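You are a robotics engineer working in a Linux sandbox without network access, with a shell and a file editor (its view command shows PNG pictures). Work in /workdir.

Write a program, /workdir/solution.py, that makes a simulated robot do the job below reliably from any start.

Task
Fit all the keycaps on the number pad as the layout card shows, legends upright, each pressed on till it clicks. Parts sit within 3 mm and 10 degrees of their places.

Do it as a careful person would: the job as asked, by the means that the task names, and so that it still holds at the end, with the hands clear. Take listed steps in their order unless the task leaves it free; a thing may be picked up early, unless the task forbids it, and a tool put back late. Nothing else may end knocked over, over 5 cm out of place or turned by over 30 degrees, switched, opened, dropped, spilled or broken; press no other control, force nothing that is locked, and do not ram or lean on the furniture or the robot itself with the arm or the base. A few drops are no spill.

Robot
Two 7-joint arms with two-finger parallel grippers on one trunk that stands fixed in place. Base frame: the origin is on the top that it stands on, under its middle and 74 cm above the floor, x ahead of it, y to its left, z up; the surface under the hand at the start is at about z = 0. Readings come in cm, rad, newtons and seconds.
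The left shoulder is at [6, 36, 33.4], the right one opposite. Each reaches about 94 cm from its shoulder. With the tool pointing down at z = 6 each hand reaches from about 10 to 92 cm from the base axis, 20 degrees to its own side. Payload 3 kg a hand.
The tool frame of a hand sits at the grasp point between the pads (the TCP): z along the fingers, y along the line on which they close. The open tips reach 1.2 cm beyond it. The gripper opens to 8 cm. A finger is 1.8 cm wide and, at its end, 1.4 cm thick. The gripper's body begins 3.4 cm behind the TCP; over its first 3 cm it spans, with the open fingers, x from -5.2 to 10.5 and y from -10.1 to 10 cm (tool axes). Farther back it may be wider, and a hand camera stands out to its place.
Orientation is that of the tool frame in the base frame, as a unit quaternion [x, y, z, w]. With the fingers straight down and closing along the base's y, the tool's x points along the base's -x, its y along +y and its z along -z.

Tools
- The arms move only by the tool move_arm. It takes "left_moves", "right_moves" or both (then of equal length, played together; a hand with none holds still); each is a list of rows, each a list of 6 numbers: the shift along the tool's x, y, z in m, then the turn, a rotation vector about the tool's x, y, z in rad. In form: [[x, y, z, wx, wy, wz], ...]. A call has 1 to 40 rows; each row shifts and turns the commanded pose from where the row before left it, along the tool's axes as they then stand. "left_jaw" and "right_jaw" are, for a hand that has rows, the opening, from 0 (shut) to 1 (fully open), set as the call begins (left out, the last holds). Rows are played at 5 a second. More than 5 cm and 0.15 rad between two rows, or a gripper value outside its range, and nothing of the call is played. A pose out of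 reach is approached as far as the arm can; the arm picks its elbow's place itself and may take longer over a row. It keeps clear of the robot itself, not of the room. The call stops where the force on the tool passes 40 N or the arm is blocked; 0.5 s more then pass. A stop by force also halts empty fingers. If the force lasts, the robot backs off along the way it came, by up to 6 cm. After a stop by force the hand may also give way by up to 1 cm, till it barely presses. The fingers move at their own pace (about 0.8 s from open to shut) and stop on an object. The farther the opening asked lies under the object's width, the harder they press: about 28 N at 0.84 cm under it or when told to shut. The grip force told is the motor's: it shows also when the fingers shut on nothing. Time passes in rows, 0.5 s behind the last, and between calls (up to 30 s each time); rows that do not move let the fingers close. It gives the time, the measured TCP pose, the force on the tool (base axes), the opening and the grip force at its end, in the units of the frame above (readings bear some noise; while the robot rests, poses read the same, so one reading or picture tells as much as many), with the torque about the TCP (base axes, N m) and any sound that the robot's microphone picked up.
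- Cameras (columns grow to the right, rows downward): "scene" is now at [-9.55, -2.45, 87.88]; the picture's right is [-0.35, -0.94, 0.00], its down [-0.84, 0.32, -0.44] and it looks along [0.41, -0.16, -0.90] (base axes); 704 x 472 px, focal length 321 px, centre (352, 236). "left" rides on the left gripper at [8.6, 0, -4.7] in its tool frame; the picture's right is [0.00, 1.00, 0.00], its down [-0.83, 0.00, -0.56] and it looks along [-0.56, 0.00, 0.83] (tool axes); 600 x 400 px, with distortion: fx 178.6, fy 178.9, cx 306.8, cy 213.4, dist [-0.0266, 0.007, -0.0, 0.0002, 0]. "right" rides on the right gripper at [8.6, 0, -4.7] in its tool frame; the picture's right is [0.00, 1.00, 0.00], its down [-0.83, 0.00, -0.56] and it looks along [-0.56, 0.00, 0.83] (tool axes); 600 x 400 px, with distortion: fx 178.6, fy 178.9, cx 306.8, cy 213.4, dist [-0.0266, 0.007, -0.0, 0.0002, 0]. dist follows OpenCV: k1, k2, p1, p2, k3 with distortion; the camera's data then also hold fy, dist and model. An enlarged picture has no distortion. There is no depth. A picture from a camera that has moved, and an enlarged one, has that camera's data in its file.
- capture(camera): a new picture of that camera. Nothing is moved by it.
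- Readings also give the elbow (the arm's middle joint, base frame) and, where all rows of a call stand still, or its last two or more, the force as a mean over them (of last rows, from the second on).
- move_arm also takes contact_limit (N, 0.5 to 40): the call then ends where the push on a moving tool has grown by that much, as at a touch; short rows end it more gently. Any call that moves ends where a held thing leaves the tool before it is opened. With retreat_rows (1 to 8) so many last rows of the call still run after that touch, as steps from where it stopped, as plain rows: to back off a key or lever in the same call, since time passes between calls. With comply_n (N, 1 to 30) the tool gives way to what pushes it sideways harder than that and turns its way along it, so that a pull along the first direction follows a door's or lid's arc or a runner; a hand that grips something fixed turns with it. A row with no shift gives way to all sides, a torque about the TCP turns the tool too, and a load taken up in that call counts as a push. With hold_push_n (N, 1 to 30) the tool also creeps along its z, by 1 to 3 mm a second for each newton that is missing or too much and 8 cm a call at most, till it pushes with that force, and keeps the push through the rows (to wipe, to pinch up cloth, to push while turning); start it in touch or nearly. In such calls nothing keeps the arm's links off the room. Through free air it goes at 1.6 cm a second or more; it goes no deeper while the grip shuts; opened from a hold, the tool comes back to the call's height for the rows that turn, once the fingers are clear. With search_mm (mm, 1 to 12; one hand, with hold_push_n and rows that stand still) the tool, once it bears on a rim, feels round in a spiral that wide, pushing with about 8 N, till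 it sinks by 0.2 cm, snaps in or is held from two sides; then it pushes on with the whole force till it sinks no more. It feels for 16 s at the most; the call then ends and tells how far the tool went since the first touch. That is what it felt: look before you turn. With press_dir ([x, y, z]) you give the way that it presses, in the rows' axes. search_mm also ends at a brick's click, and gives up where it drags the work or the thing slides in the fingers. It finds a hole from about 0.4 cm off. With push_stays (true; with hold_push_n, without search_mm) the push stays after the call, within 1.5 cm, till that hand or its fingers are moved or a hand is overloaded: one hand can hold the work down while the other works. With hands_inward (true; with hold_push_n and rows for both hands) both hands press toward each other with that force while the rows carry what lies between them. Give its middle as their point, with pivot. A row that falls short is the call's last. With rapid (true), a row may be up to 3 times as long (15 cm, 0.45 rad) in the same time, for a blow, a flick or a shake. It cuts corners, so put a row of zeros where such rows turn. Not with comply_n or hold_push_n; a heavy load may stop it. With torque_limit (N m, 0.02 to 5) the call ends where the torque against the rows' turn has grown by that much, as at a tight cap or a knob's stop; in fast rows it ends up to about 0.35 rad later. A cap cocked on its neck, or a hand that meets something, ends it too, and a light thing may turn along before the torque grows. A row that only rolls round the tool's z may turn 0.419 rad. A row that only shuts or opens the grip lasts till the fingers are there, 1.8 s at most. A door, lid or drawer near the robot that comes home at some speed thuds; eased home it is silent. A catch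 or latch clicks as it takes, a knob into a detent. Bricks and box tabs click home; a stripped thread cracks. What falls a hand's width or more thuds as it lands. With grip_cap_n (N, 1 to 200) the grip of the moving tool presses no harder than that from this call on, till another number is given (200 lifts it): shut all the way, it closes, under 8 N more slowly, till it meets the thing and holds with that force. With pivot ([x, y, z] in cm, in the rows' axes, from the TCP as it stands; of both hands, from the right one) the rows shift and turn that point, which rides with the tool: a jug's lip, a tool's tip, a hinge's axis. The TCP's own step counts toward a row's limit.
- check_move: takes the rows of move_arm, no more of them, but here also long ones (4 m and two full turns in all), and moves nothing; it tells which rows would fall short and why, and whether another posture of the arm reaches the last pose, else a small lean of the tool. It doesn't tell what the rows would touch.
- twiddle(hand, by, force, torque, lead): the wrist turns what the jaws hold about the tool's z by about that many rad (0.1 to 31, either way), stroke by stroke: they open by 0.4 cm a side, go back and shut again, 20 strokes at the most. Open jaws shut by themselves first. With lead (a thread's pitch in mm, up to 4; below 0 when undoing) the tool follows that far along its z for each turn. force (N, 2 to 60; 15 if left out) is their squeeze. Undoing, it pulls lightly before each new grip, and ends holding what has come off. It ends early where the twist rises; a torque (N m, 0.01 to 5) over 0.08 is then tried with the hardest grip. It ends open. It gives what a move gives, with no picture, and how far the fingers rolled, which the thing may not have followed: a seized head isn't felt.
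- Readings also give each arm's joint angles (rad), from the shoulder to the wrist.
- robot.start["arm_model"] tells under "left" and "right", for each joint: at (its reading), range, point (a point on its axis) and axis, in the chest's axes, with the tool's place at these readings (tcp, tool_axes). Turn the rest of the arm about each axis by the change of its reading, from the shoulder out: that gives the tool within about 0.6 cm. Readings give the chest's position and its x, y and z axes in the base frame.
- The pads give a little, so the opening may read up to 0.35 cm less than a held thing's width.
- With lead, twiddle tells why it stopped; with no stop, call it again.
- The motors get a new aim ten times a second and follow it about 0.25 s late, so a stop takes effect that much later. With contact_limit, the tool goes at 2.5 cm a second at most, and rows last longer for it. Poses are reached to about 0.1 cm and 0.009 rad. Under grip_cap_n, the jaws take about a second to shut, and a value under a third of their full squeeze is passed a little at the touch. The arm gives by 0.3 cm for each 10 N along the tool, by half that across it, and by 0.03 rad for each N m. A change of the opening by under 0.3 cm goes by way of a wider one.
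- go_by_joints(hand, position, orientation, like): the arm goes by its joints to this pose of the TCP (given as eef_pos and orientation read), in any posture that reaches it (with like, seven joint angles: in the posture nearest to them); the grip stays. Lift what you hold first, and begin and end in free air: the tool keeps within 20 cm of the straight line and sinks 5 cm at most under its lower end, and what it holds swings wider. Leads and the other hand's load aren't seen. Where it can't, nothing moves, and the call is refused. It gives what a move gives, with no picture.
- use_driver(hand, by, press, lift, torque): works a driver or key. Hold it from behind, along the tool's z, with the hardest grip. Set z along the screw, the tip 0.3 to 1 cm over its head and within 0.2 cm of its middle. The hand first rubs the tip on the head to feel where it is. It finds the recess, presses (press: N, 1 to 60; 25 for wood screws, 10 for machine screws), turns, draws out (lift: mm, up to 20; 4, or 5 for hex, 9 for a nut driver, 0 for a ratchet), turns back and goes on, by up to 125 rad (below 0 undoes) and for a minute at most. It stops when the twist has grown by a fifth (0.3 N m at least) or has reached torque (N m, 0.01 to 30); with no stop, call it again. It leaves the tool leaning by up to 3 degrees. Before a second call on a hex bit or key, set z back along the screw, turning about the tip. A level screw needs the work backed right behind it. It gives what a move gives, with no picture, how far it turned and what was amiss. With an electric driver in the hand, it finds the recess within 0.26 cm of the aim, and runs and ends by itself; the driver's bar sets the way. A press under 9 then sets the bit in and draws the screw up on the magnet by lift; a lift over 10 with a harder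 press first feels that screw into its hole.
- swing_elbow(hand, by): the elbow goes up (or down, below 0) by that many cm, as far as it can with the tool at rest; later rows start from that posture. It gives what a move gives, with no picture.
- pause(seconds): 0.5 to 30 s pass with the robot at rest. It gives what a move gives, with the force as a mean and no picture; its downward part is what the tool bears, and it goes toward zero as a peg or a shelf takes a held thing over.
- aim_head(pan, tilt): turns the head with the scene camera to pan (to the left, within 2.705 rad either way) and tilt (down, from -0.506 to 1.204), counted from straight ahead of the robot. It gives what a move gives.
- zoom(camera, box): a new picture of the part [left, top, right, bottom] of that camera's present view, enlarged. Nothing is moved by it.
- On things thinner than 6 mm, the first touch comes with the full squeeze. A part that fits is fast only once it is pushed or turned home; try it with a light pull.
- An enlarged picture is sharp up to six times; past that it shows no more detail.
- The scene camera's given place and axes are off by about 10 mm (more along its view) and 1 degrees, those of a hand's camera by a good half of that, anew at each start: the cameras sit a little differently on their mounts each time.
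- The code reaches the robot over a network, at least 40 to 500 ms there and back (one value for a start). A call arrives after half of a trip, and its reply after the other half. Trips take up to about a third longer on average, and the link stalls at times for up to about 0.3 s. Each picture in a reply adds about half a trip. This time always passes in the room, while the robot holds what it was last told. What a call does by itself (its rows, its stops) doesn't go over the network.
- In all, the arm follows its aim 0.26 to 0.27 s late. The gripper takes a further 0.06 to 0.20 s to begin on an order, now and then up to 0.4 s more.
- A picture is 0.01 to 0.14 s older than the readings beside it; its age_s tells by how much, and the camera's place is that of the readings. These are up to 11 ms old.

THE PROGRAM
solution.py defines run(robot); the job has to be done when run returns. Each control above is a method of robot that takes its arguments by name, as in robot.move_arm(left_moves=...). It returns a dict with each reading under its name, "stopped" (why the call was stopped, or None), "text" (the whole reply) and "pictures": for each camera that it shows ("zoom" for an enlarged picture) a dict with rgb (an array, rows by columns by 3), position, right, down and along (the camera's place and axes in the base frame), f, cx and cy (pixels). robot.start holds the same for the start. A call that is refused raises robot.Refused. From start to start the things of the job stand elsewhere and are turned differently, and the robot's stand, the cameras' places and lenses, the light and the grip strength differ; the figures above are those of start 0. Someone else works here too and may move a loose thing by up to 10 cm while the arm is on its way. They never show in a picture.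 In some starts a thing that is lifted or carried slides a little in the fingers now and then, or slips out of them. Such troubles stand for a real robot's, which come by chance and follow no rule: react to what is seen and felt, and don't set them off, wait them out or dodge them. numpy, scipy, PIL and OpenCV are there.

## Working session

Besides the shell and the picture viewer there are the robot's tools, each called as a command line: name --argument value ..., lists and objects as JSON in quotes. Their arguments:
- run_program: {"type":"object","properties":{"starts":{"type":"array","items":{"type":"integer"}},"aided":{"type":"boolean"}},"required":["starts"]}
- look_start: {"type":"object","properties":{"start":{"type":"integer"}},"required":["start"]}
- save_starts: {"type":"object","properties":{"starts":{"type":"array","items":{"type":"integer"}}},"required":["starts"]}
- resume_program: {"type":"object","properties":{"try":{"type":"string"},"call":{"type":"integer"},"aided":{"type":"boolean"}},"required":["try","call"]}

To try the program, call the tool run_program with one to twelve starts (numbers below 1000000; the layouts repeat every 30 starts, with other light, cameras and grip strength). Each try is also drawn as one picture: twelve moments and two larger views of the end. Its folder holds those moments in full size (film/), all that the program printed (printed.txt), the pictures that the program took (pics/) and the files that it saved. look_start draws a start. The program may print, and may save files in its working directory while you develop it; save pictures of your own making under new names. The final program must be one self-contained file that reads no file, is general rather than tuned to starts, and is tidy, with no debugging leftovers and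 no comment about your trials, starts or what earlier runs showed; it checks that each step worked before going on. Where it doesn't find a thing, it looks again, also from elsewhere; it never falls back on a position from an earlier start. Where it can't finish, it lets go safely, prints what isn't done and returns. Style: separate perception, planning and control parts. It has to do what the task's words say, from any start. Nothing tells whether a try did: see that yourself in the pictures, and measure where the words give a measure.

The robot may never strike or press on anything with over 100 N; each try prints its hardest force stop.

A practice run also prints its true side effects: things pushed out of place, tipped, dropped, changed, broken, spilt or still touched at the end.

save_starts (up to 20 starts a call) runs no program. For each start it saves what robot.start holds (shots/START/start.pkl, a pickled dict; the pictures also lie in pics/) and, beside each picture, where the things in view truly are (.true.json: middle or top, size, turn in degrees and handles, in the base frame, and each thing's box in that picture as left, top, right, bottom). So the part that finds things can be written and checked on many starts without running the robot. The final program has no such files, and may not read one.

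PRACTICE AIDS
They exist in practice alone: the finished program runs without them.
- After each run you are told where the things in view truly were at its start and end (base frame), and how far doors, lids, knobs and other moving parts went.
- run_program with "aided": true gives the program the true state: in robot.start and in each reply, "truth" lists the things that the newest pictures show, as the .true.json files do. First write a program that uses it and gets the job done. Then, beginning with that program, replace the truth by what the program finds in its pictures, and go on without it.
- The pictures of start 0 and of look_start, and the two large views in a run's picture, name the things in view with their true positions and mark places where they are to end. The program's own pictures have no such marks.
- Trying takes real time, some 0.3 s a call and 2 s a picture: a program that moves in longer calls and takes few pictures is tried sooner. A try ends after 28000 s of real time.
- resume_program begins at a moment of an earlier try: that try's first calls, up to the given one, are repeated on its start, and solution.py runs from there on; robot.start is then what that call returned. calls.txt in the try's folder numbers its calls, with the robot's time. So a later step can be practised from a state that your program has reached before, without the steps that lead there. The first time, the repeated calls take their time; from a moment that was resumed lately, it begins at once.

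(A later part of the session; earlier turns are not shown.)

```bash
cd /workdir; for s in 91 151; do echo == $s; cat runs/014_start$s/log.txt | cut -c1-220 | head -120; done
```

```text
== 91
  servo cz 2.09 [37.9, 6.89, 2.21] F [0.2, -0.1, 0.0] o 2.77 ([38.3, 6.9, 0.6], [0.0, 1.2], -85.0, 0) 
  servo cz 2.04 [37.99, 6.9, 2.11] F [-1.0, 0.7, -0.3] o 2.77 ([38.3, 6.9, 0.6], [0.0, 1.2], -85.0, 0) 
grip cz 2.04 [37.99, 6.9, 2.11] F [0.1, 0.4, 1.5] o 1.38 ([38.3, 6.9, 0.6], [0.0, 1.2], -85.0, 0) 
lift cz 7.04 [38.05, 6.91, 7.17] F [0.4, 0.1, -0.8] o 1.38 ([38.4, 6.9, 5.6], [5.1, 6.2], -85.0, 0) 
===== six slot [27.4     2.5475  0.    ] off [ 0.2  -0.02  0.  ] tcp for cap bottom z=0 [27.29  2.52  2.11]
  servo cz 4.55 [27.29, 2.59, 4.6] F [-0.5, -1.2, 0.3] o 1.38 ([27.6, 2.6, 3.1], [2.5, 3.7], -90.0, 0) 
  servo cz 4.56 [27.3, 2.48, 4.61] F [0.4, 0.2, 0.3] o 1.38 ([27.6, 2.5, 3.1], [2.5, 3.7], -90.0, 0) 
hover cz 4.56 [27.3, 2.48, 4.61] F [0.4, 0.2, 0.3] o 1.38 ([27.6, 2.5, 3.1], [2.5, 3.7], -90.0, 0) 
down cz 4.44 [27.3, 2.5, 4.46] F [0.6, -0.1, 0.8] o 1.38 ([27.6, 2.5, 3.0], [2.4, 3.5], -90.0, 0) 
down cz 4.32 [27.3, 2.47, 4.4] F [0.2, -0.1, 0.5] o 1.38 ([27.6, 2.5, 2.9], [2.3, 3.5], -90.0, 0) 
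down cz 4.20 [27.32, 2.47, 4.35] F [-0.8, 0.6, 3.4] o 1.38 ([27.6, 2.5, 2.8], [2.2, 3.4], -90.0, 0) 
down cz 4.08 [27.33, 2.46, 4.35] F [-1.6, 1.0, 6.6] o 1.38 ([27.6, 2.5, 2.8], [2.2, 3.4], -90.0, 1) 
down cz 3.96 [27.37, 2.45, 4.31] F [-1.3, 2.5, 12.5] o 1.41 ([27.7, 2.5, 2.8], [2.2, 3.4], -90.0, 2) 
ease cz 4.34 [27.39, 2.44, 4.32] F [-0.1, 0.2, 0.9] o 1.41 ([27.7, 2.5, 2.8], [2.2, 3.5], -90.0, 3) 
open cz 4.34 [27.39, 2.44, 4.31] F [-0.1, -0.4, -0.1] o 1.98 ([28.3, 2.3, 2.8], [1.6, 4.1], -101.0, 58) 
up cz 6.34 [27.19, 2.45, 6.38] F [0.2, -0.1, -0.3] o 1.98 ([28.3, 2.3, 2.8], [1.6, 4.1], -101.0, 58) 
over cz 5.20 [27.4, 2.55, 5.29] F [-1.5, 0.0, -0.6] o 0.02 ([28.3, 2.3, 2.8], [1.6, 4.1], -101.0, 58) 
press cz 5.00 [27.38, 2.58, 5.05] F [0.1, -0.1, 0.3] o 0.02 ([28.3, 2.3, 2.8], [1.6, 4.1], -101.0, 58) 
press cz 4.80 [27.36, 2.68, 4.93] F [-0.3, 0.2, 1.9] o 0.02 ([28.3, 2.3, 2.8], [1.6, 4.1], -100.0, 57) 
press cz 4.60 [27.35, 2.68, 4.89] F [-1.2, 1.9, 8.9] o 0.02 ([28.3, 2.3, 2.8], [1.6, 4.0], -99.0, 57) 
press cz 4.40 [27.35, 2.65, 4.85] F [-2.3, 4.0, 12.6] o 0.02 ([28.3, 2.3, 2.8], [1.6, 4.0], -99.0, 56) 
press cz 4.20 [27.35, 2.65, 4.83] F [-5.8, 5.1, 18.2] o 0.02 ([28.3, 2.3, 2.8], [1.6, 4.0], -99.0, 57) 
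press cz 4.00 [27.34, 2.64, 4.82] F [-4.8, 6.2, 21.8] o 0.02 ([28.3, 2.3, 2.8], [1.6, 4.0], -98.0, 57) 
press cz 3.80 [27.35, 2.64, 4.82] F [-7.4, 9.3, 28.9] o 0.02 ([28.3, 2.3, 2.8], [1.6, 4.0], -98.0, 57) 
up cz 6.00 [27.43, 2.52, 6.09] F [0.8, 0.4, -0.1] o 0.02 ([28.3, 2.3, 2.8], [1.6, 4.0], -97.0, 57) 
  servo cz 2.10 [38.53, -0.94, 2.17] F [0.5, 0.4, -0.3] o 2.81 ([38.9, -0.9, 0.6], [0.0, 1.2], 103.0, 0) 
grip cz 2.10 [38.52, -0.94, 2.14] F [-0.4, -0.4, -0.2] o 1.4 ([38.8, -0.8, 0.6], [0.0, 1.2], 103.0, 0) 
lift cz 7.10 [38.64, -0.97, 7.05] F [0.3, -0.5, -0.3] o 1.4 ([39.0, -0.9, 5.5], [4.9, 6.1], 103.0, 0) 
===== minus slot [31.21    0.6425  0.    ] off [-0.14  0.14  0.  ] tcp for cap bottom z=0 [30.69  0.78  2.14]
  servo cz 4.51 [30.59, 0.86, 4.67] F [0.2, -0.2, -0.2] o 1.4 ([30.9, 0.8, 3.1], [2.5, 3.7], 90.0, 0) 
  servo cz 4.49 [30.7, 0.74, 4.59] F [-0.1, 0.5, 0.6] o 1.4 ([31.0, 0.7, 3.0], [2.5, 3.6], 90.0, 0) 
  servo cz 4.53 [30.72, 0.9, 4.73] F [-0.2, -0.1, 0.6] o 1.4 ([31.0, 0.9, 3.2], [2.6, 3.7], 90.0, 0) 
hover cz 4.53 [30.72, 0.9, 4.73] F [-0.2, -0.1, 0.6] o 1.4 ([31.0, 0.9, 3.2], [2.6, 3.7], 90.0, 0) 
down cz 4.41 [30.72, 0.85, 4.58] F [-0.1, 0.6, 0.5] o 1.4 ([31.0, 0.9, 3.0], [2.4, 3.6], 90.0, 0) 
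down cz 4.29 [30.73, 0.88, 4.45] F [0.1, 0.6, -0.2] o 1.4 ([31.0, 0.9, 2.9], [2.3, 3.5], 90.0, 0) 
down cz 4.17 [30.74, 0.87, 4.39] F [0.2, 0.7, 2.1] o 1.4 ([31.1, 0.9, 2.8], [2.3, 3.4], 90.0, 0) 
down cz 4.05 [30.73, 0.87, 4.39] F [-0.3, 2.7, 9.6] o 1.4 ([31.1, 0.9, 2.8], [2.3, 3.4], 90.0, 0) 
ease cz 4.34 [30.6, 0.87, 4.38] F [-0.1, 0.3, 0.7] o 1.4 ([31.0, 0.9, 2.8], [2.3, 3.4], 90.0, 0) 
open cz 4.34 [30.61, 0.87, 4.38] F [0.5, 0.0, 0.8] o 1.98 ([30.1, 0.9, 2.6], [1.6, 3.6], 69.0, 38) 
up cz 6.34 [30.59, 0.88, 6.47] F [0.1, 0.0, 0.3] o 1.98 ([30.1, 0.9, 2.6], [1.6, 3.6], 69.0, 38) 
over cz 5.20 [31.12, 0.76, 5.26] F [-0.3, 0.2, -0.6] o 0.0 ([30.1, 0.9, 2.6], [1.6, 3.6], 69.0, 38) 
press cz 5.00 [31.24, 0.75, 5.06] F [0.3, 0.0, -1.1] o 0.0 ([30.1, 0.9, 2.6], [1.6, 3.6], 69.0, 38) 
press cz 4.80 [31.24, 0.74, 4.86] F [0.4, 0.5, 0.1] o 0.0 ([30.1, 0.9, 2.6], [1.6, 3.6], 69.0, 38) 
press cz 4.60 [31.21, 0.64, 4.68] F [0.2, -0.4, 0.8] o 0.0 ([30.1, 0.9, 2.6], [1.6, 3.6], 69.0, 37) 
press cz 4.40 [31.22, 0.65, 4.64] F [-0.7, -1.1, 7.2] o 0.0 ([30.1, 0.9, 2.6], [1.6, 3.6], 69.0, 37) 
press cz 4.20 [31.25, 0.65, 4.62] F [-1.4, 0.6, 9.7] o 0.0 ([30.1, 0.9, 2.6], [1.6, 3.6], 69.0, 37) 
press cz 4.00 [31.27, 0.63, 4.61] F [-5.2, 4.5, 17.2] o 0.0 ([30.1, 0.9, 2.6], [1.6, 3.6], 69.0, 37) 
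press cz 3.80 [31.27, 0.62, 4.59] F [-6.3, 2.8, 22.3] o 0.0 ([30.1, 0.9, 2.6], [1.6, 3.6], 69.0, 36) 
press cz 3.60 [31.28, 0.61, 4.58] F [-7.4, 4.6, 27.3] o 0.0 ([30.1, 0.9, 2.6], [1.6, 3.6], 69.0, 36) 
up cz 6.00 [31.21, 0.66, 6.11] F [0.4, -0.4, 0.0] o 0.0 ([30.1, 0.9, 2.6], [1.6, 3.6], 69.0, 38) 
  servo cz 2.05 [15.3, 12.27, 2.14] F [0.1, -0.7, 0.5] o 2.81 ([15.6, 12.4, 0.6], [0.0, 1.2], -148.0, 0) 
grip cz 2.05 [15.3, 12.27, 2.13] F [-0.3, -0.3, -0.4] o 1.4 ([15.6, 12.4, 0.6], [0.0, 1.2], -147.0, 0) 
lift cz 7.05 [15.14, 12.35, 7.13] F [-0.2, 0.2, -0.2] o 1.4 ([15.4, 12.5, 5.6], [5.0, 6.2], -147.0, 0) 
===== five slot [29.305   6.3575  0.    ] off [-0.04  0.3   0.  ] tcp for cap bottom z=0 [28.94  6.65  2.13]
  servo cz 4.45 [28.03, 7.36, 4.62] F [-0.6, 3.1, 0.2] o 1.35 ([28.3, 7.4, 3.0], [2.2, 3.7], -175.0, 7) 
  servo cz 4.46 [28.01, 7.36, 4.62] F [0.6, 2.9, 0.7] o 1.35 ([28.3, 7.4, 3.0], [2.2, 3.7], -175.0, 7) 
  servo cz 4.47 [28.4, 7.26, 4.6] F [-3.2, 7.0, 6.1] o 1.45 ([28.4, 7.3, 3.0], [2.2, 3.7], -180.0, 11) 
hover cz 4.47 [28.4, 7.26, 4.6] F [-3.2, 7.0, 6.1] o 1.45 ([28.4, 7.3, 3.0], [2.2, 3.7], -180.0, 11) 
down cz 4.35 [28.43, 7.25, 4.6] F [-3.1, 7.3, 7.1] o 1.45 ([28.5, 7.3, 3.0], [2.2, 3.7], 180.0, 11) 
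down cz 4.23 [28.47, 7.28, 4.51] F [-2.9, 7.6, 7.5] o 1.47 ([28.5, 7.3, 2.9], [2.2, 3.6], 180.0, 8) 
down cz 4.11 [28.45, 7.33, 4.46] F [-0.5, 7.7, 7.1] o 1.47 ([28.5, 7.4, 2.9], [2.2, 3.6], -179.0, 6) 
down cz 3.99 [28.45, 7.26, 4.29] F [-1.5, 7.9, 6.5] o 1.41 ([28.5, 7.3, 2.8], [2.2, 3.4], -175.0, 1) 
down cz 3.87 [28.46, 7.25, 4.24] F [-3.0, 10.5, 9.3] o 1.42 ([28.5, 7.3, 2.8], [2.2, 3.4], -174.0, 2) 
down cz 3.75 [28.46, 7.29, 4.13] F [-3.3, 8.5, 11.3] o 1.48 ([28.6, 7.3, 2.8], [2.1, 3.5], -173.0, 5) 
down cz 3.63 [28.48, 7.27, 4.06] F [-2.7, 10.6, 13.1] o 1.52 ([28.6, 7.3, 2.8], [2.0, 3.5], -173.0, 10) 
ease cz 4.02 [28.42, 7.24, 4.16] F [-1.2, 6.3, 1.6] o 1.47 ([28.5, 7.3, 2.8], [2.1, 3.5], -171.0, 5) 
open cz 4.02 [28.37, 7.26, 4.15] F [-0.3, -0.6, -0.4] o 1.99 ([29.0, 9.4, 0.6], [0.0, 1.2], -147.0, 180) 
up cz 6.02 [28.52, 7.06, 4.53] F [0.2, 0.4, -0.2] o 1.99 ([29.0, 9.4, 0.6], [0.0, 1.2], -147.0, 180) 
over cz 5.20 [25.23, 8.12, 3.52] F [0.0, 0.6, 0.9] o 0.0 ([29.0, 9.4, 0.6], [0.0, 1.2], -147.0, 180) 
press cz 5.00 [25.22, 8.2, 3.45] F [0.9, -0.9, 3.8] o 0.0 ([29.0, 9.4, 0.6], [0.0, 1.2], -147.0, 180) 
press cz 4.80 [25.22, 8.21, 3.44] F [-1.0, -2.4, 5.1] o 0.0 ([29.0, 9.4, 0.6], [0.0, 1.2], -147.0, 180) 
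press cz 4.60 [25.22, 8.21, 3.42] F [-0.4, 0.2, 11.2] o 0.0 ([29.0, 9.4, 0.6], [0.0, 1.2], -147.0, 180) 
press cz 4.40 [25.23, 8.22, 3.38] F [-1.7, 0.0, 17.1] o 0.0 ([29.0, 9.4, 0.6], [0.0, 1.2], -147.0, 180) 
press cz 4.20 [25.23, 8.22, 3.37] F [-0.4, 1.7, 19.6] o 0.0 ([29.0, 9.4, 0.6], [0.0, 1.2], -147.0, 180) 
press cz 4.00 [25.21, 8.38, 2.84] F [-1.0, 4.8, 11.4] o 0.0 ([29.0, 9.4, 0.6], [0.0, 1.2], -147.0, 180) 
press cz 3.80 [25.19, 8.47, 2.83] F [-1.7, 8.1, 18.5] o 0.0 ([29.0, 9.4, 0.6], [0.0, 1.2], -147.0, 180) 
press cz 3.60 [25.19, 8.47, 2.83] F [-2.1, 10.2, 23.6] o 0.0 ([29.0, 9.4, 0.6], [0.0, 1.2], -147.0, 180) 
press cz 3.40 [25.19, 8.47, 2.82] F [-1.4, 10.2, 30.1] o 0.0 ([29.0, 9.4, 0.6], [0.0, 1.2], -147.0, 180) 
up cz 6.00 [25.16, 8.22, 4.29] F [0.4, -0.1, -0.5] o 0.0 ([29.0, 9.4, 0.6], [0.0, 1.2], -147.0, 180) 
== 151
  servo cz 2.08 [37.93, 6.88, 2.12] F [-0.3, 0.0, 0.5] o 2.76 ([38.3, 6.9, 0.6], [0.0, 1.2], -85.0, 0) 
grip cz 2.08 [37.94, 6.88, 2.12] F [0.1, -0.1, -0.4] o 1.4 ([38.3, 6.9, 0.6], [0.0, 1.2], -84.0, 0) 
lift cz 7.08 [37.99, 6.63, 7.09] F [0.3, 1.2, -0.3] o 1.4 ([38.3, 6.7, 5.6], [5.0, 6.1], -84.0, 0) 
===== six slot [27.4     2.5475  0.    ] off [-0.05  0.08  0.  ] tcp for cap bottom z=0 [26.99  2.63  2.12]
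  servo cz 4.64 [26.99, 2.66, 4.63] F [-0.3, -2.2, 0.1] o 1.4 ([27.3, 2.7, 3.1], [2.5, 3.7], -90.0, 0) 
hover cz 4.64 [26.99, 2.66, 4.63] F [-0.3, -2.2, 0.1] o 1.4 ([27.3, 2.7, 3.1], [2.5, 3.7], -90.0, 0) 
down cz 4.52 [27.02, 2.67, 4.53] F [0.4, -0.8, 0.4] o 1.4 ([27.4, 2.6, 3.0], [2.4, 3.6], -90.0, 0) 
down cz 4.40 [26.97, 2.7, 4.48] F [-0.6, -0.3, 1.1] o 1.4 ([27.3, 2.7, 2.9], [2.3, 3.5], -90.0, 0) 
down cz 4.28 [26.96, 2.7, 4.37] F [0.2, -0.4, 1.2] o 1.4 ([27.3, 2.7, 2.8], [2.2, 3.4], -90.0, 0) 
down cz 4.16 [26.98, 2.72, 4.37] F [-1.0, -1.1, 5.0] o 1.4 ([27.4, 2.7, 2.8], [2.2, 3.4], -90.0, 1) 
down cz 4.04 [27.0, 2.7, 4.34] F [-0.6, 1.1, 9.5] o 1.4 ([27.4, 2.7, 2.8], [2.2, 3.4], -90.0, 2) 
down cz 3.92 [27.03, 2.66, 4.27] F [-1.8, -0.2, 11.2] o 1.41 ([27.4, 2.7, 2.8], [2.1, 3.5], -90.0, 5) 
down cz 3.80 [27.08, 2.64, 4.2] F [-2.7, -1.2, 13.6] o 1.44 ([27.4, 2.6, 2.8], [2.1, 3.5], -90.0, 7) 
ease cz 4.21 [27.11, 2.69, 4.25] F [-1.3, -1.6, 1.0] o 1.44 ([27.5, 2.7, 2.8], [2.1, 3.5], -90.0, 7) 
open cz 4.21 [27.11, 2.69, 4.24] F [0.5, 0.7, -0.6] o 2.04 ([27.4, 2.5, 3.0], [2.4, 3.5], -88.0, 0) 
up cz 6.21 [27.1, 2.6, 6.18] F [-0.5, 0.5, 0.8] o 2.04 ([27.4, 2.6, 3.0], [2.4, 3.5], -88.0, 0) 
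over cz 5.20 [27.41, 2.52, 5.19] F [0.5, 0.4, -0.2] o 0.0 ([27.4, 2.6, 3.0], [2.4, 3.5], -88.0, 0) 
press cz 5.00 [27.41, 2.5, 4.94] F [0.4, 0.5, 1.1] o 0.0 ([27.4, 2.6, 3.0], [2.4, 3.5], -88.0, 0) 
press cz 4.80 [27.42, 2.6, 4.73] F [0.1, 0.2, -0.1] o 0.0 ([27.4, 2.6, 2.9], [2.4, 3.5], -88.0, 0) 
press cz 4.60 [27.42, 2.59, 4.54] F [0.3, -1.2, 0.2] o 0.0 ([27.4, 2.6, 2.7], [2.2, 3.3], -88.0, 0) 
press cz 4.40 [27.43, 2.59, 4.37] F [0.3, 0.1, 0.4] o 0.0 ([27.4, 2.6, 2.6], [2.0, 3.1], -88.0, 0) 
press cz 4.20 [27.45, 2.68, 4.25] F [1.1, -0.6, 2.3] o 0.0 ([27.4, 2.5, 2.4], [1.9, 3.0], -88.0, 0) ['heard: snap']
press cz 4.00 [27.45, 2.66, 4.25] F [1.8, 3.4, 9.9] o 0.0 ([27.4, 2.5, 2.4], [1.9, 3.0], -88.0, 0) 
press cz 3.80 [27.45, 2.63, 4.24] F [-2.4, 6.4, 16.3] o 0.0 ([27.4, 2.5, 2.4], [1.9, 3.0], -89.0, 0) 
press cz 3.60 [27.46, 2.6, 4.23] F [-3.5, 7.2, 21.1] o 0.0 ([27.4, 2.5, 2.4], [1.9, 3.0], -88.0, 0) 
press cz 3.40 [27.46, 2.58, 4.23] F [-3.7, 8.3, 27.8] o 0.0 ([27.4, 2.5, 2.4], [1.9, 3.0], -88.0, 0) 
up cz 6.00 [27.43, 2.57, 5.89] F [-0.3, -0.7, -0.4] o 0.0 ([27.4, 2.5, 2.8], [2.3, 3.4], -88.0, 0) 
  servo cz 2.18 [38.55, -0.95, 2.17] F [0.7, -1.1, 0.1] o 2.82 ([38.9, -0.9, 0.6], [0.0, 1.2], 103.0, 0) 
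grip cz 2.18 [38.55, -0.95, 2.15] F [-0.4, -0.3, 0.3] o 1.39 ([38.8, -0.9, 0.6], [0.0, 1.2], 103.0, 0) 
lift cz 7.18 [38.32, -0.91, 7.17] F [0.1, -0.8, -0.1] o 1.39 ([38.6, -0.8, 5.6], [5.0, 6.2], 103.0, 0) 
===== minus slot [31.21    0.6425  0.    ] off [ 0.19 -0.07  0.  ] tcp for cap bottom z=0 [31.05  0.58  2.15]
  servo cz 4.60 [31.05, 0.6, 4.62] F [-1.5, -0.1, 0.3] o 1.39 ([31.3, 0.6, 3.1], [2.5, 3.7], 90.0, 1) 
hover cz 4.60 [31.05, 0.6, 4.62] F [-1.5, -0.1, 0.3] o 1.39 ([31.3, 0.6, 3.1], [2.5, 3.7], 90.0, 1) 
down cz 4.48 [31.03, 0.6, 4.55] F [-0.9, 0.2, 0.7] o 1.39 ([31.3, 0.6, 3.0], [2.4, 3.6], 90.0, 1) 
down cz 4.36 [31.02, 0.6, 4.4] F [-0.6, 0.0, 0.4] o 1.39 ([31.3, 0.6, 2.8], [2.2, 3.4], 90.0, 2) 
down cz 4.24 [31.07, 0.58, 4.39] F [-2.8, 1.9, 7.0] o 1.39 ([31.3, 0.6, 2.8], [2.2, 3.5], 90.0, 4) 
ease cz 4.45 [31.08, 0.67, 4.41] F [-2.7, -1.6, 0.7] o 1.39 ([31.4, 0.7, 2.8], [2.2, 3.5], 90.0, 4) 
open cz 4.45 [31.11, 0.68, 4.41] F [-0.1, 0.6, 0.5] o 1.97 ([31.2, 0.6, 3.0], [2.4, 3.5], 90.0, 0) 
up cz 6.45 [31.24, 0.66, 6.43] F [0.0, 0.7, 0.8] o 1.97 ([31.2, 0.6, 3.0], [2.4, 3.5], 90.0, 0) 
over cz 5.20 [31.24, 0.7, 5.26] F [-0.4, 0.3, -0.8] o 0.02 ([31.2, 0.6, 3.0], [2.4, 3.5], 90.0, 0) 
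press cz 5.00 [31.26, 0.71, 5.11] F [-0.2, 0.4, 0.4] o 0.02 ([31.2, 0.6, 3.0], [2.4, 3.5], 90.0, 0) 
press cz 4.80 [31.29, 0.69, 4.89] F [-0.8, 0.5, 0.2] o 0.02 ([31.2, 0.6, 3.0], [2.4, 3.5], 90.0, 0) 
press cz 4.60 [31.28, 0.67, 4.66] F [-0.5, -0.8, 0.6] o 0.02 ([31.2, 0.6, 2.9], [2.3, 3.4], 89.0, 0) 
press cz 4.40 [31.28, 0.77, 4.36] F [-0.6, -0.2, 0.1] o 0.02 ([31.2, 0.7, 2.6], [2.0, 3.1], 90.0, 1) 
press cz 4.20 [31.29, 0.78, 4.24] F [-0.5, 0.6, 1.6] o 0.02 ([31.2, 0.6, 2.4], [1.9, 3.0], 90.0, 0) ['heard: snap']
press cz 4.00 [31.29, 0.78, 4.24] F [-1.1, 1.1, 7.4] o 0.02 ([31.2, 0.6, 2.4], [1.9, 3.0], 90.0, 0) 
press cz 3.80 [31.29, 0.76, 4.23] F [-2.5, 4.5, 12.3] o 0.02 ([31.2, 0.6, 2.4], [1.9, 3.0], 90.0, 0) 
press cz 3.60 [31.29, 0.73, 4.23] F [-1.4, 5.9, 21.2] o 0.02 ([31.2, 0.6, 2.4], [1.9, 3.0], 90.0, 0) 
press cz 3.40 [31.32, 0.7, 4.21] F [-5.1, 5.4, 25.8] o 0.02 ([31.2, 0.6, 2.4], [1.9, 3.0], 90.0, 0) 
up cz 6.00 [31.31, 0.73, 5.95] F [0.4, 0.7, 0.6] o 0.02 ([31.2, 0.6, 2.8], [2.3, 3.4], 90.0, 0) 
  servo cz 2.17 [15.3, 12.19, 2.07] F [-0.3, 0.3, -0.6] o 2.8 ([15.6, 12.4, 0.6], [0.0, 1.2], -148.0, 0) 
  servo cz 2.22 [15.34, 12.18, 2.18] F [-0.1, -0.7, -0.4] o 2.8 ([15.6, 12.4, 0.6], [0.0, 1.2], -148.0, 0) 
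grip cz 2.22 [15.33, 12.19, 2.16] F [-0.6, 0.5, 0.4] o 1.39 ([15.6, 12.4, 0.6], [0.0, 1.2], -148.0, 0) 
lift cz 7.22 [15.26, 12.17, 7.17] F [-0.8, 0.4, -0.6] o 1.39 ([15.5, 12.3, 5.6], [5.0, 6.2], -148.0, 0) 
===== five slot [29.305   6.3575  0.    ] off [-0.18  0.08  0.  ] tcp for cap bottom z=0 [28.78  6.44  2.16]
  servo cz 4.73 [28.84, 6.45, 4.66] F [2.2, -3.5, 0.9] o 1.38 ([29.2, 6.5, 3.1], [2.4, 3.7], -180.0, 5) 
hover cz 4.73 [28.84, 6.45, 4.66] F [2.2, -3.5, 0.9] o 1.38 ([29.2, 6.5, 3.1], [2.4, 3.7], -180.0, 5) 
down cz 4.61 [28.76, 6.6, 4.57] F [-0.6, 0.0, 2.2] o 1.38 ([29.1, 6.6, 3.0], [2.3, 3.6], 180.0, 5) 
down cz 4.49 [28.76, 6.6, 4.46] F [-0.9, -0.2, 1.2] o 1.38 ([29.1, 6.6, 2.9], [2.2, 3.5], 180.0, 4) 
down cz 4.37 [28.76, 6.6, 4.46] F [0.1, 1.3, 1.0] o 1.38 ([29.1, 6.6, 2.9], [2.2, 3.5], 180.0, 4) 
down cz 4.25 [28.81, 6.59, 4.42] F [1.0, 0.6, 6.2] o 1.38 ([29.2, 6.6, 2.8], [2.2, 3.4], 180.0, 0) 
down cz 4.13 [28.85, 6.54, 4.38] F [-0.8, 0.4, 9.7] o 1.39 ([29.2, 6.6, 2.8], [2.2, 3.5], 180.0, 2) 
down cz 4.01 [28.86, 6.53, 4.34] F [0.1, 2.3, 12.6] o 1.4 ([29.2, 6.5, 2.8], [2.2, 3.5], 180.0, 3) 
ease cz 4.39 [28.71, 6.6, 4.38] F [0.6, -2.5, 2.1] o 1.41 ([29.0, 6.6, 2.9], [2.2, 3.5], 180.0, 2) 
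open cz 4.39 [28.69, 6.61, 4.35] F [-0.5, 0.6, 0.8] o 2.01 ([28.5, 6.5, 2.8], [1.7, 3.9], -178.0, 62) 
up cz 6.39 [28.64, 6.56, 6.33] F [-0.1, 0.4, 0.2] o 2.01 ([28.5, 6.5, 2.8], [1.7, 3.9], -178.0, 62) 
over cz 5.20 [29.35, 6.31, 5.03] F [-0.2, 0.2, 0.5] o 0.0 ([28.5, 6.5, 2.8], [1.7, 3.9], -178.0, 62) 
press cz 5.00 [29.35, 6.33, 4.95] F [-1.0, 0.3, -0.2] o 0.0 ([28.5, 6.5, 2.8], [1.7, 3.9], -178.0, 62) 
press cz 4.80 [29.35, 6.33, 4.81] F [-1.7, -0.1, 2.7] o 0.0 ([28.5, 6.5, 2.8], [1.7, 3.9], -179.0, 62) 
press cz 4.60 [29.34, 6.32, 4.8] F [-0.8, 1.5, 7.3] o 0.0 ([28.4, 6.5, 2.8], [1.7, 3.9], -179.0, 63) 
press cz 4.40 [29.33, 6.32, 4.79] F [-2.7, 3.3, 13.8] o 0.0 ([28.4, 6.5, 2.8], [1.7, 3.9], -180.0, 63) 
press cz 4.20 [29.33, 6.32, 4.78] F [-3.6, 2.0, 21.4] o 0.0 ([28.4, 6.5, 2.8], [1.7, 3.9], -179.0, 63) 
press cz 4.00 [29.33, 6.32, 4.77] F [-4.0, 3.2, 29.0] o 0.0 ([28.4, 6.5, 2.8], [1.7, 3.9], -180.0, 63) 
up cz 6.00 [29.32, 6.47, 5.84] F [-0.1, 0.6, 0.0] o 0.0 ([28.5, 6.5, 2.8], [1.7, 3.9], -180.0, 63) 
```

```bash
cd /workdir; for s in 211 241; do echo == $s; cat runs/014_start$s/log.txt | grep -v servo | cut -c1-200 | awk '{ if ($1=="press") {n++; if (n%2==0 && $0 !~ /heard/) next}; print}' | head -120; done
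```

```text
== 211
grip cz 2.12 [38.51, -0.97, 2.15] F [-0.7, 0.4, 0.5] o 1.38 ([38.8, -0.9, 0.6], [0.0, 1.2], 102.0, 0) 
lift cz 7.12 [38.47, -0.94, 7.16] F [-0.3, 0.3, 0.1] o 1.38 ([38.8, -0.9, 5.6], [5.0, 6.2], 102.0, 0) 
===== minus slot [31.21    0.6425  0.    ] off [-0.29  0.06  0.  ] tcp for cap bottom z=0 [30.52  0.71  2.15]
hover cz 4.61 [30.57, 0.74, 4.63] F [0.8, 0.9, 0.1] o 1.38 ([30.9, 0.8, 3.1], [2.5, 3.6], 90.0, 0) 
down cz 4.49 [30.56, 0.74, 4.53] F [0.9, -0.2, 0.7] o 1.38 ([30.9, 0.7, 3.0], [2.4, 3.6], 89.0, 0) 
down cz 4.37 [30.47, 0.74, 4.44] F [0.0, 0.6, -0.3] o 1.38 ([30.8, 0.8, 2.9], [2.3, 3.4], 90.0, 0) 
down cz 4.25 [30.48, 0.73, 4.4] F [-0.9, 1.0, 6.6] o 1.38 ([30.8, 0.7, 2.8], [2.3, 3.4], 90.0, 0) 
ease cz 4.45 [30.49, 0.73, 4.41] F [0.4, 0.8, 0.7] o 1.39 ([30.8, 0.7, 2.8], [2.3, 3.4], 90.0, 0) 
open cz 4.45 [30.49, 0.73, 4.41] F [-0.4, 0.6, -0.1] o 1.99 ([29.7, 0.7, 2.4], [1.3, 3.4], 90.0, 103) 
up cz 6.45 [30.51, 0.66, 6.47] F [-0.4, -0.2, 0.1] o 1.99 ([29.7, 0.7, 2.4], [1.3, 3.4], 90.0, 103) 
over cz 5.20 [31.24, 0.58, 5.25] F [-0.5, 0.9, 0.1] o 0.0 ([29.7, 0.7, 2.4], [1.3, 3.4], 90.0, 103) 
press cz 5.00 [31.24, 0.57, 5.04] F [-0.1, 0.3, -0.6] o 0.0 ([29.7, 0.7, 2.4], [1.3, 3.4], 90.0, 103) 
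press cz 4.60 [31.26, 0.68, 4.64] F [-0.9, -0.3, -0.3] o 0.0 ([29.7, 0.7, 2.4], [1.3, 3.4], 90.0, 103) 
press cz 4.20 [31.25, 0.64, 4.25] F [0.5, -0.6, -0.2] o 0.0 ([29.7, 0.7, 2.4], [1.3, 3.4], 90.0, 103) 
press cz 3.80 [31.25, 0.64, 3.85] F [0.0, 0.0, 0.5] o 0.0 ([29.7, 0.7, 2.4], [1.3, 3.4], 90.0, 103) 
press cz 3.40 [31.27, 0.64, 3.48] F [0.2, -0.3, 0.7] o 0.0 ([29.7, 0.7, 2.4], [1.3, 3.4], 90.0, 103) ['stops so far: 1, the hardest at 40 N', 'stopped in row 3 (left hand): the force on the tool passe
up cz 6.00 [31.25, 0.65, 6.05] F [-0.1, 0.1, -0.5] o 0.0 ([29.7, 0.7, 2.4], [1.3, 3.4], 90.0, 103) ['stops so far: 1, the hardest at 40 N']
 cz 8.00 [31.22, 0.64, 8.04] F [0.7, 0.0, 0.1] o 2.81 ([15.6, 12.4, 0.6], [0.0, 1.2], -148.0, 0) ['stops so far: 1, the hardest at 40 N']
 cz 8.14 [15.24, 12.22, 8.22] F [-0.6, 0.4, 0.1] o 2.81 ([15.6, 12.4, 0.6], [0.0, 1.2], -148.0, 0) ['stops so far: 1, the hardest at 40 N']
 cz 3.64 [15.33, 12.21, 3.67] F [-0.3, 0.0, 0.0] o 2.81 ([15.6, 12.4, 0.6], [0.0, 1.2], -148.0, 0) ['stops so far: 1, the hardest at 40 N']
 cz 2.14 [15.28, 12.22, 2.24] F [-0.9, 0.5, -0.1] o 2.81 ([15.6, 12.4, 0.6], [0.0, 1.2], -148.0, 0) ['stops so far: 1, the hardest at 40 N']
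 cz 2.14 [15.28, 12.23, 2.22] F [0.1, 1.0, -1.0] o 2.81 ([15.6, 12.4, 0.6], [0.0, 1.2], -148.0, 0) ['stops so far: 1, the hardest at 40 N']
grip cz 2.03 [15.29, 12.15, 2.08] F [-0.4, 0.3, 0.1] o 1.42 ([15.6, 12.3, 0.6], [0.0, 1.2], -148.0, 0) ['stops so far: 1, the hardest at 40 N']
lift cz 7.03 [15.33, 12.2, 7.2] F [0.0, 0.4, 0.5] o 1.41 ([15.7, 12.4, 5.7], [5.1, 6.3], -147.0, 0) ['stops so far: 1, the hardest at 40 N']
===== five slot [29.305   6.3575  0.    ] off [0.28 0.1  0.  ] tcp for cap bottom z=0 [29.19  6.46  2.08]
 cz 6.08 [29.24, 6.47, 6.14] F [0.2, 0.3, -0.2] o 1.41 ([29.6, 6.5, 4.6], [4.0, 5.2], -180.0, 0) ['stops so far: 1, the hardest at 40 N']
 cz 4.58 [29.21, 6.45, 4.66] F [0.2, -0.3, -0.2] o 1.41 ([29.6, 6.5, 3.2], [2.6, 3.7], -179.0, 0) ['stops so far: 1, the hardest at 40 N']
hover cz 4.47 [29.18, 6.45, 4.56] F [0.4, 0.4, 0.1] o 1.41 ([29.6, 6.5, 3.1], [2.5, 3.6], -179.0, 0) ['stops so far: 1, the hardest at 40 N']
down cz 4.35 [29.22, 6.43, 4.42] F [-0.2, 0.6, 0.4] o 1.41 ([29.6, 6.5, 2.9], [2.3, 3.5], -179.0, 0) ['stops so far: 1, the hardest at 40 N']
down cz 4.23 [29.2, 6.45, 4.34] F [-0.3, -0.5, 1.4] o 1.41 ([29.6, 6.5, 2.8], [2.2, 3.4], -179.0, 0) ['stops so far: 1, the hardest at 40 N']
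down cz 4.11 [29.21, 6.44, 4.33] F [-1.6, 0.8, 6.6] o 1.41 ([29.6, 6.5, 2.8], [2.2, 3.4], -179.0, 1) ['stops so far: 1, the hardest at 40 N']
down cz 3.99 [29.25, 6.43, 4.31] F [-1.5, 1.1, 10.7] o 1.42 ([29.6, 6.4, 2.8], [2.2, 3.4], -179.0, 2) ['stops so far: 1, the hardest at 40 N']
down cz 3.87 [29.27, 6.42, 4.24] F [-0.2, 2.0, 11.7] o 1.44 ([29.6, 6.4, 2.8], [2.2, 3.4], -180.0, 3) ['stops so far: 1, the hardest at 40 N']
down cz 3.75 [29.33, 6.4, 4.12] F [-0.6, 1.8, 13.2] o 1.5 ([29.7, 6.4, 2.8], [2.2, 3.5], -180.0, 4) ['stops so far: 1, the hardest at 40 N']
ease cz 4.14 [29.18, 6.46, 4.15] F [0.4, 1.0, 0.5] o 1.51 ([29.5, 6.5, 2.9], [2.2, 3.5], -180.0, 4) ['stops so far: 1, the hardest at 40 N']
open cz 4.14 [29.18, 6.45, 4.15] F [-0.4, -0.6, 0.0] o 2.14 ([29.3, 6.3, 3.0], [2.4, 3.5], 180.0, 0) ['stops so far: 1, the hardest at 40 N']
up cz 6.14 [29.15, 6.43, 6.12] F [0.9, -0.7, 0.0] o 2.01 ([29.3, 6.3, 3.0], [2.4, 3.5], 180.0, 0) ['stops so far: 1, the hardest at 40 N']
over cz 5.20 [29.34, 6.35, 5.24] F [-0.2, 0.0, 0.7] o 0.0 ([29.3, 6.3, 3.0], [2.4, 3.5], 180.0, 0) ['stops so far: 1, the hardest at 40 N']
press cz 4.80 [29.38, 6.36, 4.79] F [-0.9, 0.4, 0.0] o 0.0 ([29.3, 6.3, 3.0], [2.4, 3.5], 180.0, 0) ['stops so far: 1, the hardest at 40 N']
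press cz 4.40 [29.25, 6.37, 4.4] F [0.8, -1.3, 0.3] o 0.0 ([29.3, 6.3, 2.6], [2.0, 3.2], 180.0, 0) ['stops so far: 1, the hardest at 40 N']
press cz 4.20 [29.28, 6.34, 4.24] F [0.5, 0.2, 0.8] o 0.0 ([29.3, 6.4, 2.4], [1.9, 3.0], 180.0, 0) ['heard: snap', 'stops so far: 1, the hardest at 40 N']
press cz 4.00 [29.28, 6.34, 4.24] F [-0.4, 0.6, 6.0] o 0.0 ([29.3, 6.4, 2.4], [1.9, 3.0], 180.0, 0) ['stops so far: 1, the hardest at 40 N']
press cz 3.60 [29.29, 6.31, 4.23] F [-2.8, 4.1, 22.9] o 0.0 ([29.3, 6.4, 2.4], [1.9, 3.0], -180.0, 0) ['stops so far: 1, the hardest at 40 N']
up cz 6.00 [29.27, 6.42, 5.98] F [-0.4, -0.4, 0.4] o 0.0 ([29.3, 6.4, 2.8], [2.3, 3.4], 180.0, 0) ['stops so far: 1, the hardest at 40 N']
== 241
grip cz 2.13 [37.92, 6.85, 2.16] F [0.4, 0.6, 0.9] o 1.36 ([38.3, 6.9, 0.6], [0.0, 1.2], -84.0, 0) 
lift cz 7.13 [37.92, 6.88, 7.2] F [-1.0, -0.3, -0.3] o 1.36 ([38.3, 6.9, 5.6], [5.0, 6.2], -84.0, 0) 
===== six slot [27.4     2.5475  0.    ] off [ 0.05 -0.09  0.  ] tcp for cap bottom z=0 [27.07  2.46  2.16]
hover cz 4.64 [27.06, 2.43, 4.71] F [0.0, 0.4, 0.5] o 1.36 ([27.5, 2.4, 3.1], [2.5, 3.7], -89.0, 1) 
down cz 4.52 [27.05, 2.48, 4.6] F [-1.4, 2.0, -0.2] o 1.36 ([27.4, 2.5, 3.0], [2.4, 3.6], -89.0, 1) 
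down cz 4.40 [27.04, 2.49, 4.52] F [-0.8, 0.8, 1.4] o 1.36 ([27.4, 2.5, 2.9], [2.3, 3.5], -89.0, 1) 
down cz 4.28 [27.06, 2.51, 4.42] F [-0.6, 1.4, 1.1] o 1.36 ([27.4, 2.5, 2.8], [2.2, 3.4], -89.0, 1) 
down cz 4.16 [27.06, 2.51, 4.42] F [-2.2, 1.6, 7.4] o 1.36 ([27.4, 2.5, 2.8], [2.2, 3.4], -89.0, 1) 
down cz 4.04 [27.06, 2.52, 4.12] F [-0.1, 0.5, 1.2] o 1.36 ([27.4, 2.5, 2.5], [1.9, 3.2], -89.0, 2) 
down cz 3.92 [27.04, 2.55, 4.04] F [-1.7, 2.1, 0.9] o 1.36 ([27.4, 2.5, 2.5], [1.9, 3.0], -90.0, 0) ['heard: snap']
down cz 3.80 [27.04, 2.54, 4.04] F [-2.1, 4.9, 6.5] o 1.36 ([27.4, 2.5, 2.4], [1.9, 3.0], -89.0, 0) 
down cz 3.68 [27.04, 2.54, 4.03] F [-5.9, 3.3, 10.5] o 1.36 ([27.4, 2.5, 2.4], [1.9, 3.0], -89.0, 0) 
down cz 3.56 [27.06, 2.54, 4.0] F [-6.0, 4.0, 13.3] o 1.37 ([27.4, 2.5, 2.4], [1.9, 3.0], -89.0, 0) 
ease cz 3.96 [27.07, 2.54, 4.0] F [-3.2, 1.7, 1.4] o 1.37 ([27.4, 2.5, 2.5], [1.9, 3.0], -89.0, 0) 
open cz 3.96 [27.09, 2.5, 3.99] F [0.6, 0.1, 1.0] o 1.98 ([27.4, 2.5, 2.8], [2.3, 3.4], -89.0, 0) 
up cz 5.96 [27.09, 2.51, 5.98] F [-0.1, -0.6, 0.5] o 1.98 ([27.4, 2.5, 2.8], [2.3, 3.4], -89.0, 0) 
over cz 5.20 [27.44, 2.5, 5.21] F [-0.6, 0.2, 0.2] o 0.0 ([27.4, 2.5, 2.8], [2.3, 3.4], -89.0, 0) 
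press cz 5.00 [27.44, 2.52, 5.05] F [0.5, 0.1, 0.5] o 0.0 ([27.4, 2.5, 2.8], [2.3, 3.4], -89.0, 0) 
press cz 4.60 [27.44, 2.51, 4.7] F [0.6, -0.2, -0.3] o 0.0 ([27.4, 2.5, 2.8], [2.3, 3.4], -89.0, 0) 
press cz 4.20 [27.46, 2.51, 4.29] F [-0.5, -0.3, 0.4] o 0.0 ([27.4, 2.5, 2.5], [1.9, 3.1], -89.0, 0) 
press cz 3.80 [27.49, 2.47, 4.23] F [-0.9, 2.0, 9.6] o 0.0 ([27.4, 2.5, 2.4], [1.9, 3.0], -89.0, 0) 
press cz 3.40 [27.51, 2.45, 4.22] F [-6.0, 3.4, 24.3] o 0.0 ([27.4, 2.5, 2.4], [1.9, 3.0], -90.0, 0) 
up cz 6.00 [27.41, 2.62, 4.28] F [0.6, 0.4, 0.7] o 0.03 ([27.4, 2.5, 2.5], [1.9, 3.1], -89.0, 0) ['stops so far: 1, the hardest at 40 N', 'stopped in row 4 (left hand): the force on the tool passed it
 cz 8.00 [27.51, 2.56, 7.92] F [0.4, 0.6, -0.7] o 2.83 ([38.9, -0.9, 0.6], [0.0, 1.2], 103.0, 0) ['stops so far: 1, the hardest at 40 N']
 cz 8.14 [38.68, -1.08, 8.14] F [0.3, -0.7, 0.3] o 2.83 ([38.9, -0.9, 0.6], [0.0, 1.2], 103.0, 0) ['stops so far: 1, the hardest at 40 N']
 cz 3.64 [38.66, -1.12, 3.64] F [0.1, -1.3, -0.6] o 2.83 ([38.9, -0.9, 0.6], [0.0, 1.2], 103.0, 0) ['stops so far: 1, the hardest at 40 N']
 cz 2.14 [38.66, -1.12, 2.18] F [-0.7, 0.3, 0.2] o 2.83 ([38.9, -0.9, 0.6], [0.0, 1.2], 103.0, 0) ['stops so far: 1, the hardest at 40 N']
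 cz 2.14 [38.66, -1.12, 2.19] F [-1.1, 0.5, -0.9] o 2.83 ([38.9, -0.9, 0.6], [0.0, 1.2], 103.0, 0) ['stops so far: 1, the hardest at 40 N']
grip cz 2.11 [38.57, -1.0, 2.08] F [-0.2, 0.1, -0.3] o 1.42 ([38.9, -0.9, 0.6], [0.0, 1.2], 103.0, 0) ['stops so far: 1, the hardest at 40 N']
lift cz 7.11 [38.59, -1.01, 7.08] F [-0.7, -0.2, 0.2] o 1.42 ([38.8, -0.9, 5.6], [5.0, 6.2], 103.0, 0) ['stops so far: 1, the hardest at 40 N']
===== minus slot [31.21    0.6425  0.    ] off [-0.06  0.08  0.  ] tcp for cap bottom z=0 [30.8   0.72  2.08]
 cz 6.08 [30.98, 0.62, 6.11] F [-0.7, 0.6, 0.7] o 1.42 ([31.3, 0.6, 4.6], [4.0, 5.2], 90.0, 0) ['stops so far: 1, the hardest at 40 N']
 cz 4.58 [30.92, 0.59, 4.64] F [0.1, 0.1, 0.9] o 1.42 ([31.2, 0.6, 3.1], [2.6, 3.7], 90.0, 0) ['stops so far: 1, the hardest at 40 N']
hover cz 4.57 [30.71, 0.73, 4.53] F [0.6, 0.6, 1.5] o 1.41 ([31.0, 0.7, 3.0], [2.5, 3.6], 90.0, 0) ['stops so far: 1, the hardest at 40 N']
down cz 4.45 [30.74, 0.72, 4.42] F [-0.5, 0.8, -0.3] o 1.41 ([31.0, 0.7, 2.9], [2.4, 3.5], 90.0, 0) ['stops so far: 1, the hardest at 40 N']
down cz 4.33 [30.74, 0.7, 4.37] F [0.1, -0.5, 0.5] o 1.41 ([31.0, 0.7, 2.9], [2.3, 3.4], 90.0, 0) ['stops so far: 1, the hardest at 40 N']
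down cz 4.21 [30.75, 0.69, 4.33] F [-1.0, 1.0, 3.5] o 1.41 ([31.0, 0.7, 2.8], [2.2, 3.4], 90.0, 0) ['stops so far: 1, the hardest at 40 N']
ease cz 4.31 [30.71, 0.7, 4.35] F [-0.4, -0.4, 1.3] o 1.42 ([31.0, 0.7, 2.8], [2.3, 3.4], 90.0, 0) ['stops so far: 1, the hardest at 40 N']
open cz 4.31 [30.71, 0.7, 4.34] F [-0.1, -0.4, 0.3] o 2.03 ([29.6, 0.7, 2.4], [1.3, 3.4], 92.0, 103) ['stops so far: 1, the hardest at 40 N']
up cz 6.31 [30.67, 0.75, 6.25] F [-1.0, -0.3, 0.0] o 2.03 ([29.6, 0.7, 2.4], [1.3, 3.4], 92.0, 103) ['stops so far: 1, the hardest at 40 N']
over cz 5.20 [31.31, 0.53, 5.22] F [-0.2, 0.9, 0.5] o 0.02 ([29.6, 0.7, 2.4], [1.3, 3.4], 92.0, 103) ['stops so far: 1, the hardest at 40 N']
press cz 4.80 [31.33, 0.56, 4.82] F [-0.2, 0.5, 0.0] o 0.02 ([29.6, 0.7, 2.4], [1.3, 3.4], 92.0, 103) ['stops so far: 1, the hardest at 40 N']
press cz 4.40 [31.21, 0.56, 4.41] F [0.8, -0.3, 0.5] o 0.02 ([29.6, 0.7, 2.4], [1.3, 3.4], 92.0, 103) ['stops so far: 1, the hardest at 40 N']
press cz 4.00 [31.23, 0.54, 4.02] F [0.0, 0.0, 0.6] o 0.02 ([29.6, 0.7, 2.4], [1.3, 3.4], 92.0, 103) ['stops so far: 1, the hardest at 40 N']
press cz 3.60 [31.21, 0.54, 3.63] F [-0.3, 0.0, 0.3] o 0.02 ([29.6, 0.7, 2.4], [1.3, 3.4], 92.0, 103) ['stops so far: 1, the hardest at 40 N']
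press cz 3.20 [31.24, 0.58, 3.47] F [-1.4, 1.7, 8.6] o 0.02 ([29.6, 0.7, 2.4], [1.3, 3.4], 92.0, 103) ['stops so far: 1, the hardest at 40 N']
press cz 2.80 [31.24, 0.57, 3.47] F [-3.8, 5.9, 21.0] o 0.02 ([29.6, 0.7, 2.4], [1.3, 3.4], 92.0, 103) ['stops so far: 1, the hardest at 40 N']
up cz 6.00 [31.24, 0.58, 5.96] F [-0.3, -0.1, 0.0] o 0.02 ([29.6, 0.7, 2.4], [1.3, 3.4], 92.0, 103) ['stops so far: 1, the hardest at 40 N']
 cz 8.00 [31.24, 0.59, 7.95] F [-1.3, 0.4, 0.0] o 2.82 ([15.6, 12.4, 0.6], [0.0, 1.2], -148.0, 0) ['stops so far: 1, the hardest at 40 N']
 cz 8.14 [15.35, 12.1, 8.14] F [-0.8, -0.7, 0.3] o 2.82 ([15.6, 12.4, 0.6], [0.0, 1.2], -148.0, 0) ['stops so far: 1, the hardest at 40 N']
 cz 3.64 [15.34, 11.99, 3.66] F [0.0, 0.0, 0.4] o 2.82 ([15.6, 12.4, 0.6], [0.0, 1.2], -148.0, 0) ['stops so far: 1, the hardest at 40 N']
 cz 2.14 [15.32, 12.07, 2.15] F [-0.7, 0.5, -0.9] o 2.82 ([15.6, 12.4, 0.6], [0.0, 1.2], -148.0, 0) ['stops so far: 1, the hardest at 40 N']
 cz 2.14 [15.31, 12.08, 2.15] F [-1.2, -0.2, -0.5] o 2.82 ([15.6, 12.4, 0.6], [0.0, 1.2], -148.0, 0) ['stops so far: 1, the hardest at 40 N']
grip cz 2.13 [15.3, 12.27, 2.13] F [-0.8, 0.2, 0.0] o 1.36 ([15.5, 12.4, 0.6], [0.0, 1.2], -147.0, 0) ['stops so far: 1, the hardest at 40 N']
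lift cz 7.13 [15.39, 12.27, 7.09] F [0.0, -0.5, 0.3] o 1.36 ([15.6, 12.4, 5.5], [5.0, 6.1], -147.0, 0) ['stops so far: 1, the hardest at 40 N']
===== five slot [29.305   6.3575  0.    ] off [-0.01 -0.3   0.  ] tcp for cap bottom z=0 [28.97  6.06  2.13]
 cz 6.13 [29.03, 5.94, 6.07] F [-0.1, -0.1, 0.3] o 1.36 ([29.3, 5.9, 4.5], [3.9, 5.1], -179.0, 0) ['stops so far: 1, the hardest at 40 N']
 cz 4.63 [28.98, 5.94, 4.54] F [-0.5, 0.1, 0.2] o 1.36 ([29.3, 5.9, 3.0], [2.4, 3.6], -179.0, 0) ['stops so far: 1, the hardest at 40 N']
hover cz 4.60 [28.95, 6.15, 4.58] F [0.1, -0.9, 1.0] o 1.36 ([29.2, 6.1, 3.1], [2.5, 3.6], -179.0, 0) ['stops so far: 1, the hardest at 40 N']
down cz 4.48 [28.97, 6.14, 4.52] F [0.3, 0.6, 0.7] o 1.36 ([29.2, 6.1, 3.0], [2.4, 3.6], -179.0, 0) ['stops so far: 1, the hardest at 40 N']
down cz 4.36 [28.97, 6.14, 4.37] F [-0.7, -1.3, 0.4] o 1.36 ([29.2, 6.1, 2.8], [2.3, 3.4], -179.0, 0) ['stops so far: 1, the hardest at 40 N']
down cz 4.24 [28.98, 6.14, 4.36] F [-1.0, 0.3, 3.2] o 1.36 ([29.3, 6.1, 2.8], [2.2, 3.4], -179.0, 1) ['stops so far: 1, the hardest at 40 N']
down cz 4.12 [29.0, 6.13, 4.36] F [-1.6, 2.0, 6.9] o 1.36 ([29.3, 6.1, 2.8], [2.2, 3.4], -179.0, 1) ['stops so far: 1, the hardest at 40 N']
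down cz 4.00 [29.0, 6.13, 4.36] F [0.8, 1.1, 9.6] o 1.36 ([29.3, 6.1, 2.8], [2.2, 3.4], -179.0, 1) ['stops so far: 1, the hardest at 40 N']
down cz 3.88 [29.04, 6.13, 4.3] F [-1.5, 2.3, 13.2] o 1.41 ([29.3, 6.1, 2.8], [2.2, 3.5], -179.0, 3) ['stops so far: 1, the hardest at 40 N']
ease cz 4.28 [28.9, 6.16, 4.29] F [0.0, 0.8, 0.9] o 1.42 ([29.2, 6.2, 2.8], [2.2, 3.5], -179.0, 3) ['stops so far: 1, the hardest at 40 N']
open cz 4.28 [28.9, 6.16, 4.28] F [-0.2, -0.6, -0.8] o 2.03 ([29.6, 6.0, 3.0], [1.7, 4.2], -179.0, 37) ['stops so far: 1, the hardest at 40 N']
up cz 6.28 [28.97, 6.14, 6.25] F [0.7, 0.3, -1.7] o 2.03 ([29.6, 6.0, 3.0], [1.7, 4.2], -179.0, 37) ['stops so far: 1, the hardest at 40 N']
over cz 5.20 [29.41, 6.26, 5.18] F [-0.4, -0.3, 0.2] o 0.01 ([29.6, 6.0, 2.9], [1.7, 4.2], -174.0, 39) ['stops so far: 1, the hardest at 40 N']
press cz 4.80 [29.29, 6.26, 5.06] F [-1.7, 2.3, 9.5] o 0.01 ([29.6, 6.0, 2.9], [1.7, 4.1], -175.0, 36) ['stops so far: 1, the hardest at 40 N']
press cz 4.40 [29.12, 6.39, 4.84] F [-8.0, 7.8, 20.2] o 0.01 ([29.5, 6.1, 2.7], [1.6, 3.8], -177.0, 29) ['stops so far: 1, the hardest at 40 N']
press cz 4.20 [29.39, 6.38, 4.32] F [1.5, 2.5, 0.9] o 0.59 ([29.3, 6.3, 2.5], [2.0, 3.1], 180.0, 0) ['heard: snap', 'stops so far: 2, the hardest at 40 N', 'stopped in row 3 (left hand): the force on 
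up cz 6.00 [29.28, 6.24, 5.89] F [0.7, 0.4, -0.3] o 0.03 ([29.3, 6.4, 2.8], [2.3, 3.4], 180.0, 0) ['stops so far: 2, the hardest at 40 N']
```

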